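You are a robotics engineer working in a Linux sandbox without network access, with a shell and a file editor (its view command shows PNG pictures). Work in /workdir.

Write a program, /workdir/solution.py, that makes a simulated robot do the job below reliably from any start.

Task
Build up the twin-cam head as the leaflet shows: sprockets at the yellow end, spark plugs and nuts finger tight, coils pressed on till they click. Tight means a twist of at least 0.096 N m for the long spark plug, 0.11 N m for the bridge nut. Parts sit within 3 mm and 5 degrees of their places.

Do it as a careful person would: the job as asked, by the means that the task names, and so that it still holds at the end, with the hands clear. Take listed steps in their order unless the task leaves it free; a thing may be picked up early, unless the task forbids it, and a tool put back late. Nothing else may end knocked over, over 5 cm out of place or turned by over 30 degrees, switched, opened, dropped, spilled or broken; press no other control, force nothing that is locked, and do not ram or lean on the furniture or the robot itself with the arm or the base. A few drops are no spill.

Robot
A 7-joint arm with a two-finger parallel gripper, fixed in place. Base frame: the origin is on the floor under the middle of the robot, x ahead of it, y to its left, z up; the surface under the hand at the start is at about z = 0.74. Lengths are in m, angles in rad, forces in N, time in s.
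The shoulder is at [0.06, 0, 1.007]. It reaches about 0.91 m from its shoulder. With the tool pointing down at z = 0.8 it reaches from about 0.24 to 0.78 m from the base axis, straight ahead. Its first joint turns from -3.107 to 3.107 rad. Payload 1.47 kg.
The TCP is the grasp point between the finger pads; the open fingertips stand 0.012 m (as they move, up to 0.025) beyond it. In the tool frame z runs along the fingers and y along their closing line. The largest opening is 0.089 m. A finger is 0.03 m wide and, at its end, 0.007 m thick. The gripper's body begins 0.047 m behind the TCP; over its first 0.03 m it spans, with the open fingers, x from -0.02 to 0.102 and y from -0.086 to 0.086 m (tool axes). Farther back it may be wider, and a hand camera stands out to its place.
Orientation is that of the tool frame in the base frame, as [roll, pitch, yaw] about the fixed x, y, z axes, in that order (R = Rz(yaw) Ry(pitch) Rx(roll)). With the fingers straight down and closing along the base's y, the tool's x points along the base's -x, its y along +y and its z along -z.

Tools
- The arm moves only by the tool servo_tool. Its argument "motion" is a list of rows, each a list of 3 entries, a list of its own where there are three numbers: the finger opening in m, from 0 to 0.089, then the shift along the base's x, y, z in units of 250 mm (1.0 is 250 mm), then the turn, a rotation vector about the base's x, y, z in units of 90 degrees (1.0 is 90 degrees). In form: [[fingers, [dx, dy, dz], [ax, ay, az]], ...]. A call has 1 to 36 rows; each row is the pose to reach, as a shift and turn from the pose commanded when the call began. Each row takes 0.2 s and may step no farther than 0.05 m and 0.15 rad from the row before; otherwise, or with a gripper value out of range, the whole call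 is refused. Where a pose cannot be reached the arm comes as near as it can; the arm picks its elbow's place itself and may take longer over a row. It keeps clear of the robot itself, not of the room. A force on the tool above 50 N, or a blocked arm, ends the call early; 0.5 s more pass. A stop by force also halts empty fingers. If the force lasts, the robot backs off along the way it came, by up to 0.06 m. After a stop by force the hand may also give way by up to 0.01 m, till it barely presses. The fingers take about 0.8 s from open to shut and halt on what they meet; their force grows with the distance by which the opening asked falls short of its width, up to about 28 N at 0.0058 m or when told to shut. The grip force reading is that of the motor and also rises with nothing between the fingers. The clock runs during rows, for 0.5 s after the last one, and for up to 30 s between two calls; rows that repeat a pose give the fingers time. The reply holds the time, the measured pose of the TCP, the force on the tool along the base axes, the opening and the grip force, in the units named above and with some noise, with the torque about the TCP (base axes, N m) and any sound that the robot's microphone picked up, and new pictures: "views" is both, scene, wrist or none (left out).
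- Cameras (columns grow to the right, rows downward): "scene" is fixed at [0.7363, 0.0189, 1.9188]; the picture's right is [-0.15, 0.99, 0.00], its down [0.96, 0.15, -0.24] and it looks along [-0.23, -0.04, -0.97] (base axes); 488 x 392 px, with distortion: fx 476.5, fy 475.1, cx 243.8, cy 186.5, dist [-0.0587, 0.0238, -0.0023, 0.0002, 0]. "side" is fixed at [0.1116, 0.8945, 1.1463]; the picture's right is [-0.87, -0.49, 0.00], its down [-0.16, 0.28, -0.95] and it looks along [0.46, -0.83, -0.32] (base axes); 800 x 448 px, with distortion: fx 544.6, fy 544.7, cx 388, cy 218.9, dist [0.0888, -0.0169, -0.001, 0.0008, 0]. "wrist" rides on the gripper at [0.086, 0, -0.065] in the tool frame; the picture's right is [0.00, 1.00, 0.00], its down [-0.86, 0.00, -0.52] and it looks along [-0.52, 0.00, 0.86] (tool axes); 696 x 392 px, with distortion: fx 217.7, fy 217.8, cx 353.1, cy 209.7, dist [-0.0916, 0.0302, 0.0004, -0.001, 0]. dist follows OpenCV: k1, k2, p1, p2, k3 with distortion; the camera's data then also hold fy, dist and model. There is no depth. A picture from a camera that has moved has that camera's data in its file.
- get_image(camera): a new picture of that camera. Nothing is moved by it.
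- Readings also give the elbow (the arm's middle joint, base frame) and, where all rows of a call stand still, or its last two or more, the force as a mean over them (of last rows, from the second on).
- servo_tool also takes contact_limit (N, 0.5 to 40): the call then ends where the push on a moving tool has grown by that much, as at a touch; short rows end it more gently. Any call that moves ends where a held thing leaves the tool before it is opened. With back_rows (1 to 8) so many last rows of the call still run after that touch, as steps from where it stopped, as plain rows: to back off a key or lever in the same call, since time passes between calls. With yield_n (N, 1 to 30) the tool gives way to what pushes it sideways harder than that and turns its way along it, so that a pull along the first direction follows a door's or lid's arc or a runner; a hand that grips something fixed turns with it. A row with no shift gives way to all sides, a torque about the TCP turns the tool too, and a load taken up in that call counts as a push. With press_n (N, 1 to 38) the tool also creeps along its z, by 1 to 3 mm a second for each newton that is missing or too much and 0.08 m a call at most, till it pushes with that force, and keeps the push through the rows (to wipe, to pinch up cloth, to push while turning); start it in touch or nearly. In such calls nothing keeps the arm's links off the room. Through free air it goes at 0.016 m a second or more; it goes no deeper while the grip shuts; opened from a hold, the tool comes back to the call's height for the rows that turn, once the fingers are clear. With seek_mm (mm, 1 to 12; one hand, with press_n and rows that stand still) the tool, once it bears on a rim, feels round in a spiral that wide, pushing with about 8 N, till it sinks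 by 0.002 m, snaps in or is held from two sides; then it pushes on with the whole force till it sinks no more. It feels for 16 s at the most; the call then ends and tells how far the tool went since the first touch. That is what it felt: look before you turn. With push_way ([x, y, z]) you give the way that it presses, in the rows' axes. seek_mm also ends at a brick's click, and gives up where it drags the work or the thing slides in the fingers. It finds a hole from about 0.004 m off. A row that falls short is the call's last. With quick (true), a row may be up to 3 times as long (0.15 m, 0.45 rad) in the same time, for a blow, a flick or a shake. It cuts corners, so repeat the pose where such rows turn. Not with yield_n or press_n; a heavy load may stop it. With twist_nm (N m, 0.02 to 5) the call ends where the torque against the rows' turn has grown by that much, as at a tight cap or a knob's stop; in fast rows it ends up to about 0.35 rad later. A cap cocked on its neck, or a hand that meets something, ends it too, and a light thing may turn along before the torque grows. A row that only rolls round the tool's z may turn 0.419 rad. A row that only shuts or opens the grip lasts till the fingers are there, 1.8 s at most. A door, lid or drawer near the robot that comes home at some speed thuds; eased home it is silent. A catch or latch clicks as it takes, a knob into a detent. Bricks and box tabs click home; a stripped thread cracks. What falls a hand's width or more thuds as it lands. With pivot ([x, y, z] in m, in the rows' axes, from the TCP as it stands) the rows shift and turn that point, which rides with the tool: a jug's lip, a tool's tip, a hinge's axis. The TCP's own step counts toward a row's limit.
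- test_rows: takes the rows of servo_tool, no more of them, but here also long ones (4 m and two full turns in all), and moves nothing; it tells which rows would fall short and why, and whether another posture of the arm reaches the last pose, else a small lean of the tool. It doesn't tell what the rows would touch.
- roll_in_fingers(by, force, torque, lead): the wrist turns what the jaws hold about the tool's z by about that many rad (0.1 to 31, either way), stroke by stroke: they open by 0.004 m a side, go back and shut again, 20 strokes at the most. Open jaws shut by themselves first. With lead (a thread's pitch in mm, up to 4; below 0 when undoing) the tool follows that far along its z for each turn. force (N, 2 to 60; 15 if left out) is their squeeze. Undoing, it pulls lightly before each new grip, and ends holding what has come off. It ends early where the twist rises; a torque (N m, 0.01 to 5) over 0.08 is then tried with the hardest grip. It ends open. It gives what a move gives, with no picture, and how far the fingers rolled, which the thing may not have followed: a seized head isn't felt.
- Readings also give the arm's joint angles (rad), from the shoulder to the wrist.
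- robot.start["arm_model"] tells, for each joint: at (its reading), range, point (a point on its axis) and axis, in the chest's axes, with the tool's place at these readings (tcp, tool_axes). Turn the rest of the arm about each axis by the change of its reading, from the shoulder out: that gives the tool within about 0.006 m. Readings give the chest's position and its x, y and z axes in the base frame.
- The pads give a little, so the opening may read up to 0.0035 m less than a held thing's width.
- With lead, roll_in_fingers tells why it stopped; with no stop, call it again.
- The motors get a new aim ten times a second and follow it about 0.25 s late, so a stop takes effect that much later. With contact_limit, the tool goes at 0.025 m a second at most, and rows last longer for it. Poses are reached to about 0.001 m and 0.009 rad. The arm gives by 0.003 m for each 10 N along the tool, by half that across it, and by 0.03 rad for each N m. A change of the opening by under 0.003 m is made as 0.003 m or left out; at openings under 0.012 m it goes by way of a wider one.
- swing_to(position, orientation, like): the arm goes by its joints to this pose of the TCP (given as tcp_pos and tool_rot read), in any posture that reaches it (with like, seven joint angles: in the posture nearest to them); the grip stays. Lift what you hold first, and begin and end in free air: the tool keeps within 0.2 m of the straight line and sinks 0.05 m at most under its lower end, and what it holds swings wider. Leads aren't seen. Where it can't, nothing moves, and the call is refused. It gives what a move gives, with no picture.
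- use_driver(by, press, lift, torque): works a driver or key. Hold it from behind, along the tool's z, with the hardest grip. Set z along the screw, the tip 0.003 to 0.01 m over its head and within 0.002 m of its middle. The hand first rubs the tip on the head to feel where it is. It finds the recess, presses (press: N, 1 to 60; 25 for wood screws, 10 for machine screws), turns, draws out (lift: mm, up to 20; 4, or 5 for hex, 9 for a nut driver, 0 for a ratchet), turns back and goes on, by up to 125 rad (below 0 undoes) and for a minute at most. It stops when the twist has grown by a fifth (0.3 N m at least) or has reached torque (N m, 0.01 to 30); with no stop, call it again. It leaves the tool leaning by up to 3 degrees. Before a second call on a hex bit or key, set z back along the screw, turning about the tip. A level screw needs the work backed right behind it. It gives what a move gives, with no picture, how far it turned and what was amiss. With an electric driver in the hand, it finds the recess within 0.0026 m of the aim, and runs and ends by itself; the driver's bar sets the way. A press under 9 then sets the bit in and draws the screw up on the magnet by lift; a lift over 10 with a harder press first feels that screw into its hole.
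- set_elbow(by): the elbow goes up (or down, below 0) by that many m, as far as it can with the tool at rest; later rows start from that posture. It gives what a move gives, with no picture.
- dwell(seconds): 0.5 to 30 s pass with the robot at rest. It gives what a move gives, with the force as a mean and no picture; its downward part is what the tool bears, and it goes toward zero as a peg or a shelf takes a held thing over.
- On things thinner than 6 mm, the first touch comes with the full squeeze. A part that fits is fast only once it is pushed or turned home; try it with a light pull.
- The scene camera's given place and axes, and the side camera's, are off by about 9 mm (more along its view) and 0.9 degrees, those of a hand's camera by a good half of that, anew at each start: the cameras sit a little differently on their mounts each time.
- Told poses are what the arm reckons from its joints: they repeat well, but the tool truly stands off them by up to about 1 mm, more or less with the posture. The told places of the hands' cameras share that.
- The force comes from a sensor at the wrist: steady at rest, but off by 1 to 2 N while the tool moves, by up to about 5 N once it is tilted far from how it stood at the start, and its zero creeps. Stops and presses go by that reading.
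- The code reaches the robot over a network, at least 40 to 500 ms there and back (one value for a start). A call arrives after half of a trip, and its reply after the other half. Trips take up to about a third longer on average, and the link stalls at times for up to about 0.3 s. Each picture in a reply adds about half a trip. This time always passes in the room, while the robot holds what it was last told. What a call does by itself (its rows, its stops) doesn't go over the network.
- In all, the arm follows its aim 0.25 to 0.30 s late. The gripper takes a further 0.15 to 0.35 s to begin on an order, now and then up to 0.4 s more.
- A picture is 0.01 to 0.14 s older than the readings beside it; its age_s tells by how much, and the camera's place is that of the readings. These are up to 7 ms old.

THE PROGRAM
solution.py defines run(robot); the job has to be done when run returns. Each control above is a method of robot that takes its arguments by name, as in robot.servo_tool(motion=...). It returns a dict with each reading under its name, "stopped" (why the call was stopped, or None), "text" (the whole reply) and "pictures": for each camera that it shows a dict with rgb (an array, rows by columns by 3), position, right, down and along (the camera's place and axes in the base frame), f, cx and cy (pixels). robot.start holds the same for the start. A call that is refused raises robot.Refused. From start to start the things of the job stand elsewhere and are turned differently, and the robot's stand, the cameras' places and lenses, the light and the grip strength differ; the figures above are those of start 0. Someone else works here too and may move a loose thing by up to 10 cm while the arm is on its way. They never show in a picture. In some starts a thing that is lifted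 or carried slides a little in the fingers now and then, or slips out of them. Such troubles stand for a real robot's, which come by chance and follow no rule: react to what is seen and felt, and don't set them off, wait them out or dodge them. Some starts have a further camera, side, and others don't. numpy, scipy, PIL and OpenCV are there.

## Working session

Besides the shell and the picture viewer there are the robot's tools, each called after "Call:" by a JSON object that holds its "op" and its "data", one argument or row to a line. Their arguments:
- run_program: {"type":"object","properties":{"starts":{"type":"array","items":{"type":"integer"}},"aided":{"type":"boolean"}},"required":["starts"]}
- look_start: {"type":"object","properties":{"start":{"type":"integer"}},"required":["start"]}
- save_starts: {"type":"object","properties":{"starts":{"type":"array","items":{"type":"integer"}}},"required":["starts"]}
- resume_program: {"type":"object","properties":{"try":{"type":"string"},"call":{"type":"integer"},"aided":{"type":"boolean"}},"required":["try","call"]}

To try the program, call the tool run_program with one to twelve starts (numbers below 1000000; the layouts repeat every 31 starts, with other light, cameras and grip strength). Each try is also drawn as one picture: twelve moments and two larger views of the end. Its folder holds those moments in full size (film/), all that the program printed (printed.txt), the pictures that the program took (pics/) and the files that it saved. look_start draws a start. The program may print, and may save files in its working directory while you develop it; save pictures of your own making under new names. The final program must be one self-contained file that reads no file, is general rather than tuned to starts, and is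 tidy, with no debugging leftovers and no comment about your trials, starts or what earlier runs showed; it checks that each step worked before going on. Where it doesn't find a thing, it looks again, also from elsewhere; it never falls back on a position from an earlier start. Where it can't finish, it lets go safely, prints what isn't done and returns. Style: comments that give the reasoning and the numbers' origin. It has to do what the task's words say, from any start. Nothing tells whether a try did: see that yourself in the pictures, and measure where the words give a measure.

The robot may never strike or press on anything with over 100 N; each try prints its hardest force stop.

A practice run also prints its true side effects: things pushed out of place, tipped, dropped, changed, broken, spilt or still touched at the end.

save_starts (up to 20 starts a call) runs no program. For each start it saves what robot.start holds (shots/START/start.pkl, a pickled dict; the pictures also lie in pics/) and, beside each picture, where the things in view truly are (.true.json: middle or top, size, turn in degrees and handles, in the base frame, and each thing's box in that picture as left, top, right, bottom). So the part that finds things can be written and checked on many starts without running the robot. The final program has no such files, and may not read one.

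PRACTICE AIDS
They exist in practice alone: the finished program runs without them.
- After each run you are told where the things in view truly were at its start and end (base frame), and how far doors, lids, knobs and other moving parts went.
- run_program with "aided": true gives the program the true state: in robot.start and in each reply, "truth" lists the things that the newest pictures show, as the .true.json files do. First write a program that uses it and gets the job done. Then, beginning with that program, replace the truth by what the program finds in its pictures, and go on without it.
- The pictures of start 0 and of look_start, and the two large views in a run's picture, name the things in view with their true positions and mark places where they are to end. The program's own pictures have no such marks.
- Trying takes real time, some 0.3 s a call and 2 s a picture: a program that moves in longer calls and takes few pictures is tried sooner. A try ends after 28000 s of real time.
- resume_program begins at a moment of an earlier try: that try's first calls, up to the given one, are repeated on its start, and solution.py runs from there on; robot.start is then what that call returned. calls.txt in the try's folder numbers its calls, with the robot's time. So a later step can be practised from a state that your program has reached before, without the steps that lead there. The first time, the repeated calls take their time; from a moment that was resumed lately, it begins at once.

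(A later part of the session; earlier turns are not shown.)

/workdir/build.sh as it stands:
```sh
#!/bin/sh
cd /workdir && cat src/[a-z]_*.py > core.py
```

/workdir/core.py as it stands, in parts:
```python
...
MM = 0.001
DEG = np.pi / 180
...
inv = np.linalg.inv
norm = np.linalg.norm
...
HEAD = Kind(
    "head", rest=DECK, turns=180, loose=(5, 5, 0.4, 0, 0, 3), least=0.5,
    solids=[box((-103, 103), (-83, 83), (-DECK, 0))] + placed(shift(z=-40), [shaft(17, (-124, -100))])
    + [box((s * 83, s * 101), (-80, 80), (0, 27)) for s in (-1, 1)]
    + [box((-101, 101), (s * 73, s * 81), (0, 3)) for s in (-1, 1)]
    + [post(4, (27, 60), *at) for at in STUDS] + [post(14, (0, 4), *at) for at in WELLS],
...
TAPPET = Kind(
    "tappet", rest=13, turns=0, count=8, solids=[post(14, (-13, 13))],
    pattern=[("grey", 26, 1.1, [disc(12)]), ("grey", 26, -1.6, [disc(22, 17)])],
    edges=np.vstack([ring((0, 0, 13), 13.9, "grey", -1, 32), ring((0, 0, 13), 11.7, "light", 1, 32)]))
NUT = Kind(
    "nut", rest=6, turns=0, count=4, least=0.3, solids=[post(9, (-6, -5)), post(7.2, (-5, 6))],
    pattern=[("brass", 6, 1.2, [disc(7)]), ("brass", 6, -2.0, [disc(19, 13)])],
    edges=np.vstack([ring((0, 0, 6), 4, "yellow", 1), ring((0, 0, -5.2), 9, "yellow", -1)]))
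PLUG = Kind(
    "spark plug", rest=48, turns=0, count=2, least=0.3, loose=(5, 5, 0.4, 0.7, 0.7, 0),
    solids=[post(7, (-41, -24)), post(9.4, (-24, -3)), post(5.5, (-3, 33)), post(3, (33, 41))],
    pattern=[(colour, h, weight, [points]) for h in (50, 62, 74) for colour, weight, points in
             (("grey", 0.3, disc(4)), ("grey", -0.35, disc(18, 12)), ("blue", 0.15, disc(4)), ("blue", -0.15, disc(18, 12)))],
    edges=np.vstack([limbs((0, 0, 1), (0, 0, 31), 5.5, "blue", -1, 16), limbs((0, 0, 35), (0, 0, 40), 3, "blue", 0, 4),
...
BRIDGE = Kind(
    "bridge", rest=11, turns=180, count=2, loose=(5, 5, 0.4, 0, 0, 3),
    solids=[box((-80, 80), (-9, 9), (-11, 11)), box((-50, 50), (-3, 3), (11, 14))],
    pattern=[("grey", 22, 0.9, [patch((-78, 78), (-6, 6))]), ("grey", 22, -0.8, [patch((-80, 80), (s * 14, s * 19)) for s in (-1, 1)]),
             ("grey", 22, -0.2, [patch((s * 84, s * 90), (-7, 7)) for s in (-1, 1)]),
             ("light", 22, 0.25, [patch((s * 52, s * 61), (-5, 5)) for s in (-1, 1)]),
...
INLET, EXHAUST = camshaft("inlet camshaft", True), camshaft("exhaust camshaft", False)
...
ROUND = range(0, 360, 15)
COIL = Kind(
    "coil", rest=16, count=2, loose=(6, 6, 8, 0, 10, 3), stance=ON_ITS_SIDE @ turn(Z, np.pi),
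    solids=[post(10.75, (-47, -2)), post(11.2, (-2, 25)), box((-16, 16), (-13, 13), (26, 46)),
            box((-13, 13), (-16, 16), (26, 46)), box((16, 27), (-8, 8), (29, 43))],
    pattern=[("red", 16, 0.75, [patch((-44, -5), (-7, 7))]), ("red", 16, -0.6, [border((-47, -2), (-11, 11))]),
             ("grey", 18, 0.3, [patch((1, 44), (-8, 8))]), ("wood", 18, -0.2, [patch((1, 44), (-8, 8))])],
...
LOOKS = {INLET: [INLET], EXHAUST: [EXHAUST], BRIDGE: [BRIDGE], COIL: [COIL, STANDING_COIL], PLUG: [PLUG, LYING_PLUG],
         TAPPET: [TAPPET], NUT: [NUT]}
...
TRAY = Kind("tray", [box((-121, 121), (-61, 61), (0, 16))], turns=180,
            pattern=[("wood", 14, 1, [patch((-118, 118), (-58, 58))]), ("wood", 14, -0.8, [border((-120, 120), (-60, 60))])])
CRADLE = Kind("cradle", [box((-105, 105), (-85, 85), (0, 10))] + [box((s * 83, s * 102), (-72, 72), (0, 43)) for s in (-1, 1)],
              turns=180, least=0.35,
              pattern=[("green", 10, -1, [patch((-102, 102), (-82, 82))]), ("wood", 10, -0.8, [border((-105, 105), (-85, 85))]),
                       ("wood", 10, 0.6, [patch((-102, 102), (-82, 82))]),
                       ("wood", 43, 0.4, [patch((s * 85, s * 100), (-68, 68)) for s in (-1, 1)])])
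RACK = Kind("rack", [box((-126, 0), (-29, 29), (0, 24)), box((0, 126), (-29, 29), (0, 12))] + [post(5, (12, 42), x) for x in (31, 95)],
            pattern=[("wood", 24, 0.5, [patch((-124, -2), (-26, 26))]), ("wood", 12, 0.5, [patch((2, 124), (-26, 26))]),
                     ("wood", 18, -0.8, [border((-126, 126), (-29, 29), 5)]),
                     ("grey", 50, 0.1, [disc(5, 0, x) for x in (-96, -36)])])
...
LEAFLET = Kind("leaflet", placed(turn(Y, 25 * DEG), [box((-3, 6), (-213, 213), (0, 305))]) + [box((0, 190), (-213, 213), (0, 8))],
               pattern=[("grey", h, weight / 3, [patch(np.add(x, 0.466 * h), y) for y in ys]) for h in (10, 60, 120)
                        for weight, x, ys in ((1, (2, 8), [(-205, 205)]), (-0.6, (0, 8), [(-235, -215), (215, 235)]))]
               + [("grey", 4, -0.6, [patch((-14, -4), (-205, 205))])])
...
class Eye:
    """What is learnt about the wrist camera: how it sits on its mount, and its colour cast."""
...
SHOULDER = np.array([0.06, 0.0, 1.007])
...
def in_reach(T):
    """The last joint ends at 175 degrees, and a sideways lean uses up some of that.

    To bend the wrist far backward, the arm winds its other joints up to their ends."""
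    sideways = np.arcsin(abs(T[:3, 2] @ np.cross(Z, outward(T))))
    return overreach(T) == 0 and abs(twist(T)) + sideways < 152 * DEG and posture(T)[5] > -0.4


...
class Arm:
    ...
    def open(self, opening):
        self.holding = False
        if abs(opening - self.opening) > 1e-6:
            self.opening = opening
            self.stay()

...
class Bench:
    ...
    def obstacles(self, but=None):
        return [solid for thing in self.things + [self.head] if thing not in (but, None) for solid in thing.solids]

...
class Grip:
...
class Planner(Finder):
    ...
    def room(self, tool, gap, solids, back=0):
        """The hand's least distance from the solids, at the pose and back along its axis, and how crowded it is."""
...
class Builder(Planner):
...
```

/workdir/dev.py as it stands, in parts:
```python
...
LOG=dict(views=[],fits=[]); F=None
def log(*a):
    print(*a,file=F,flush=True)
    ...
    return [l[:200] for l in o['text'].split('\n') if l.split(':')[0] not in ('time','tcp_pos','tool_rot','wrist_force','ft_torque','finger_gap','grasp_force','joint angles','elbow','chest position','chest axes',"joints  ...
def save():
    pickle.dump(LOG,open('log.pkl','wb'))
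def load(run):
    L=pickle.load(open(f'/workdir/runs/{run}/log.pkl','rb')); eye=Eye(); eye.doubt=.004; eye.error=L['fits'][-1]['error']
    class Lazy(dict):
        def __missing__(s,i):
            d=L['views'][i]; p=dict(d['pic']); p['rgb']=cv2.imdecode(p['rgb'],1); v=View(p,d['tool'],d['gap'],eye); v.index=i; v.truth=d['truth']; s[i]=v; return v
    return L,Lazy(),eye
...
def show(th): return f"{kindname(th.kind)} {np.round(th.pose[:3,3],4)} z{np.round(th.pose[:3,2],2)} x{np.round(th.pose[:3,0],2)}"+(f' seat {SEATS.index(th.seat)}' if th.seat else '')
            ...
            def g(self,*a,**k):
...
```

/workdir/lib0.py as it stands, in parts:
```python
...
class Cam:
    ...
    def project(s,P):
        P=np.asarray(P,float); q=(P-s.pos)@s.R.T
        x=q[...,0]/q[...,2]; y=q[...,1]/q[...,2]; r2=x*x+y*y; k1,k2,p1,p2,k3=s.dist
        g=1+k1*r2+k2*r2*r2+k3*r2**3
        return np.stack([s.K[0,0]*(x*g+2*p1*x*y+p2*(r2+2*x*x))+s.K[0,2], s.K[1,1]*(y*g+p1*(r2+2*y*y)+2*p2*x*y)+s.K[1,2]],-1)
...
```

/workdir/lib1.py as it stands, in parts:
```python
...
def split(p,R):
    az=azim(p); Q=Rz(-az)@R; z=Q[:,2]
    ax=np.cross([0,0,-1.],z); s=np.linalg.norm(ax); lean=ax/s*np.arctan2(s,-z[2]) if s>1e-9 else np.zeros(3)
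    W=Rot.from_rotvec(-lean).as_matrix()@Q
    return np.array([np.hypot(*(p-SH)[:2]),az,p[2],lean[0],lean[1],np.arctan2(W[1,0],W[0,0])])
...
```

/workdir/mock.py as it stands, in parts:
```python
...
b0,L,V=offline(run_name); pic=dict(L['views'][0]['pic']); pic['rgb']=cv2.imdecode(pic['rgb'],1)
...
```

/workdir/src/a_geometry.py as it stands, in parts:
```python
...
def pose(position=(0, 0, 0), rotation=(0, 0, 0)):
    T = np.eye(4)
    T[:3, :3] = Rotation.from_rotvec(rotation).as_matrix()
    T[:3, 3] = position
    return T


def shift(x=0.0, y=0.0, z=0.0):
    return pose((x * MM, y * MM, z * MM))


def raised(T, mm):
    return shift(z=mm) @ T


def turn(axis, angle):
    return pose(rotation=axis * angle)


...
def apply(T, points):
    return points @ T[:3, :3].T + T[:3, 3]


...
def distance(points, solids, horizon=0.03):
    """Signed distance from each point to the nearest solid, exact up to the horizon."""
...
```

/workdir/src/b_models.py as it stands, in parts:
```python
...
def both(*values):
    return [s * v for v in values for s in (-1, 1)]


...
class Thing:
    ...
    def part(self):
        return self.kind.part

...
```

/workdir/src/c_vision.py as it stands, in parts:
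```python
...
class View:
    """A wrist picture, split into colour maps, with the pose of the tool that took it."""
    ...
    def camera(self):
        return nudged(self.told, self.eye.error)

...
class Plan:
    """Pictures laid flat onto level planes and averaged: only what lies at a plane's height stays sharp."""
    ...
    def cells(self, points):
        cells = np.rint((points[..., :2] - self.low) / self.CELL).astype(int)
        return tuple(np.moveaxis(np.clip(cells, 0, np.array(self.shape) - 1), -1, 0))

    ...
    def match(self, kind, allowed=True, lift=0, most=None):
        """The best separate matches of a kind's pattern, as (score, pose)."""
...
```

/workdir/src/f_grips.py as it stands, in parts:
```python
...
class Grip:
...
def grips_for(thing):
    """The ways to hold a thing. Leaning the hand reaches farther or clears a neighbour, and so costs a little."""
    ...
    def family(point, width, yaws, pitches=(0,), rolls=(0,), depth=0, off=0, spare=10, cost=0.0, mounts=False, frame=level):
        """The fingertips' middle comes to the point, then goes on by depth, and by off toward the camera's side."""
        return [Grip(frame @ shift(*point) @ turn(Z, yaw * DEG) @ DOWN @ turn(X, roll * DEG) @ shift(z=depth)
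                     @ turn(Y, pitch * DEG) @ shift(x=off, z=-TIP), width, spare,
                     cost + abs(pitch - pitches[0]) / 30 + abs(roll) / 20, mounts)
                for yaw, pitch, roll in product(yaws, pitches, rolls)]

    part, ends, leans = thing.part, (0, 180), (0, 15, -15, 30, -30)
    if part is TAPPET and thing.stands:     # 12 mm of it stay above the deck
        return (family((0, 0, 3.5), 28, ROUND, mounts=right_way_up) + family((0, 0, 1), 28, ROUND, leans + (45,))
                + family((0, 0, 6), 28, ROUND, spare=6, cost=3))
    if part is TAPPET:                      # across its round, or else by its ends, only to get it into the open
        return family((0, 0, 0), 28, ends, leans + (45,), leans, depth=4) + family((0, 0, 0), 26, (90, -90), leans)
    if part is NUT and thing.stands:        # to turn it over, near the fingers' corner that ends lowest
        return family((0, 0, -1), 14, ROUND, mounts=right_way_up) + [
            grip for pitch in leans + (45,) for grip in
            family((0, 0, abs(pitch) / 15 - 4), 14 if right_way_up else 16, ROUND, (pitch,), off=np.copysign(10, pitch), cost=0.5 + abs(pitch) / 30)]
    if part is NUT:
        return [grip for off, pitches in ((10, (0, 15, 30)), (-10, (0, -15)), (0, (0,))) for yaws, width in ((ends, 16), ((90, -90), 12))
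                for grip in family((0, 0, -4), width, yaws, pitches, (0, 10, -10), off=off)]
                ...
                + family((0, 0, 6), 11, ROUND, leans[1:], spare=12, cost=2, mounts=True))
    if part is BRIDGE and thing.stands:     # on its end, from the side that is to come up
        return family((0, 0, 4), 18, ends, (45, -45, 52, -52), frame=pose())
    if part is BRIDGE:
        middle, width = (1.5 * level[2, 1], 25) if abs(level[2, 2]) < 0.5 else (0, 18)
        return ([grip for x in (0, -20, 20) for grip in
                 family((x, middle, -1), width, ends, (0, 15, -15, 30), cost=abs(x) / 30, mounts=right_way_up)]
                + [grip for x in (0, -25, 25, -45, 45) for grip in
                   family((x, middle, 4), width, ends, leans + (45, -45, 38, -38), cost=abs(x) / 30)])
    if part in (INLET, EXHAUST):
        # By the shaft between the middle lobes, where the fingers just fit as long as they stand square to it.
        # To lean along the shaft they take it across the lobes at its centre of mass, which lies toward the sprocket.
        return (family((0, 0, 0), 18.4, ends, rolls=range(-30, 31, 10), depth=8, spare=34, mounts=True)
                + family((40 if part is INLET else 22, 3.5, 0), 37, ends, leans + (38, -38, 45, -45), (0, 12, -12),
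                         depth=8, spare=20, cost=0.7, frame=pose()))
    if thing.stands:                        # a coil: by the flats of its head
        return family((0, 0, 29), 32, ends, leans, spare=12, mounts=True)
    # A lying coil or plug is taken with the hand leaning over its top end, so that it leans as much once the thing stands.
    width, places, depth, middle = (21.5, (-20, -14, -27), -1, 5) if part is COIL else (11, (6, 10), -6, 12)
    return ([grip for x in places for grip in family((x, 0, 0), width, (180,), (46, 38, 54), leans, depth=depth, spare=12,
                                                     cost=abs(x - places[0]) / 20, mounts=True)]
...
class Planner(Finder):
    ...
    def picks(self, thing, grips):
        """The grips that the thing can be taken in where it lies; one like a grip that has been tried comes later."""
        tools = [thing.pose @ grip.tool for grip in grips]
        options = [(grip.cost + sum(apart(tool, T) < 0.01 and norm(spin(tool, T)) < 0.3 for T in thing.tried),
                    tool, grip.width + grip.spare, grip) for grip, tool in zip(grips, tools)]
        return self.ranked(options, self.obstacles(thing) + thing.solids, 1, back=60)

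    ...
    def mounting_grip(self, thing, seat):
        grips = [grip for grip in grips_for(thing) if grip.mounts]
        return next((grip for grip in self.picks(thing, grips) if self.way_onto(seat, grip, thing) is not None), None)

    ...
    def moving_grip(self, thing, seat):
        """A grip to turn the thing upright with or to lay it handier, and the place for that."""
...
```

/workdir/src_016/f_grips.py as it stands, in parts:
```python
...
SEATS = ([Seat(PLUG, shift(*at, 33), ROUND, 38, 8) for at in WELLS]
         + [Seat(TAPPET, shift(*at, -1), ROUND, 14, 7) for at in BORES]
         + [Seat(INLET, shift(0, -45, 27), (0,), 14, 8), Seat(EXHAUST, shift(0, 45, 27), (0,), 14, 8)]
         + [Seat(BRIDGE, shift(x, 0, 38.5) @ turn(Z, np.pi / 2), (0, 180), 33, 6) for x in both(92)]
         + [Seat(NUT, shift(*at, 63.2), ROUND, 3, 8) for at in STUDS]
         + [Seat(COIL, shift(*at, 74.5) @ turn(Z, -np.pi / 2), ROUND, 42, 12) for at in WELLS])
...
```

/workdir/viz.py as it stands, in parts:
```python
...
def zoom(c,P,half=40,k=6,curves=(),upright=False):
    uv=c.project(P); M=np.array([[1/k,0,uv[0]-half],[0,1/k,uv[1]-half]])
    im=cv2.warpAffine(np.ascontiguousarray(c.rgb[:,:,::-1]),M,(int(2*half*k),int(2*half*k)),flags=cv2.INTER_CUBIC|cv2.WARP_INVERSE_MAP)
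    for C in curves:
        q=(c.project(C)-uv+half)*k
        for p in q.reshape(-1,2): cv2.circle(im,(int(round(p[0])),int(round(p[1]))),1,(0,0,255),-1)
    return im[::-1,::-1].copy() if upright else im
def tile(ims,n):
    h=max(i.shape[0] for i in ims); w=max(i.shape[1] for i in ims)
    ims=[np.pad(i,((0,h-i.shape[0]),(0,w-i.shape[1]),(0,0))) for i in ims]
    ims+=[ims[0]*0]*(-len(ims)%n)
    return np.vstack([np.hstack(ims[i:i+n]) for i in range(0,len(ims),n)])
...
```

View /workdir/v/a.png

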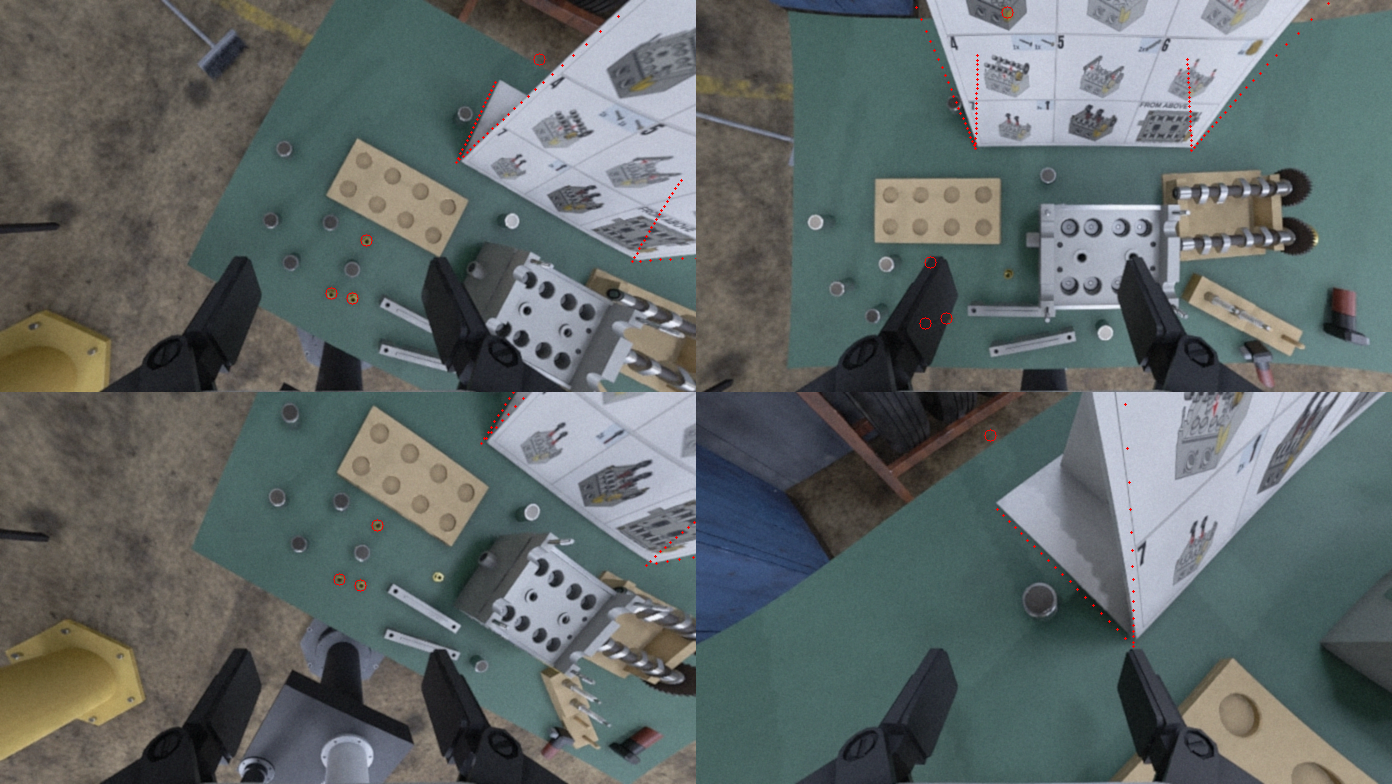

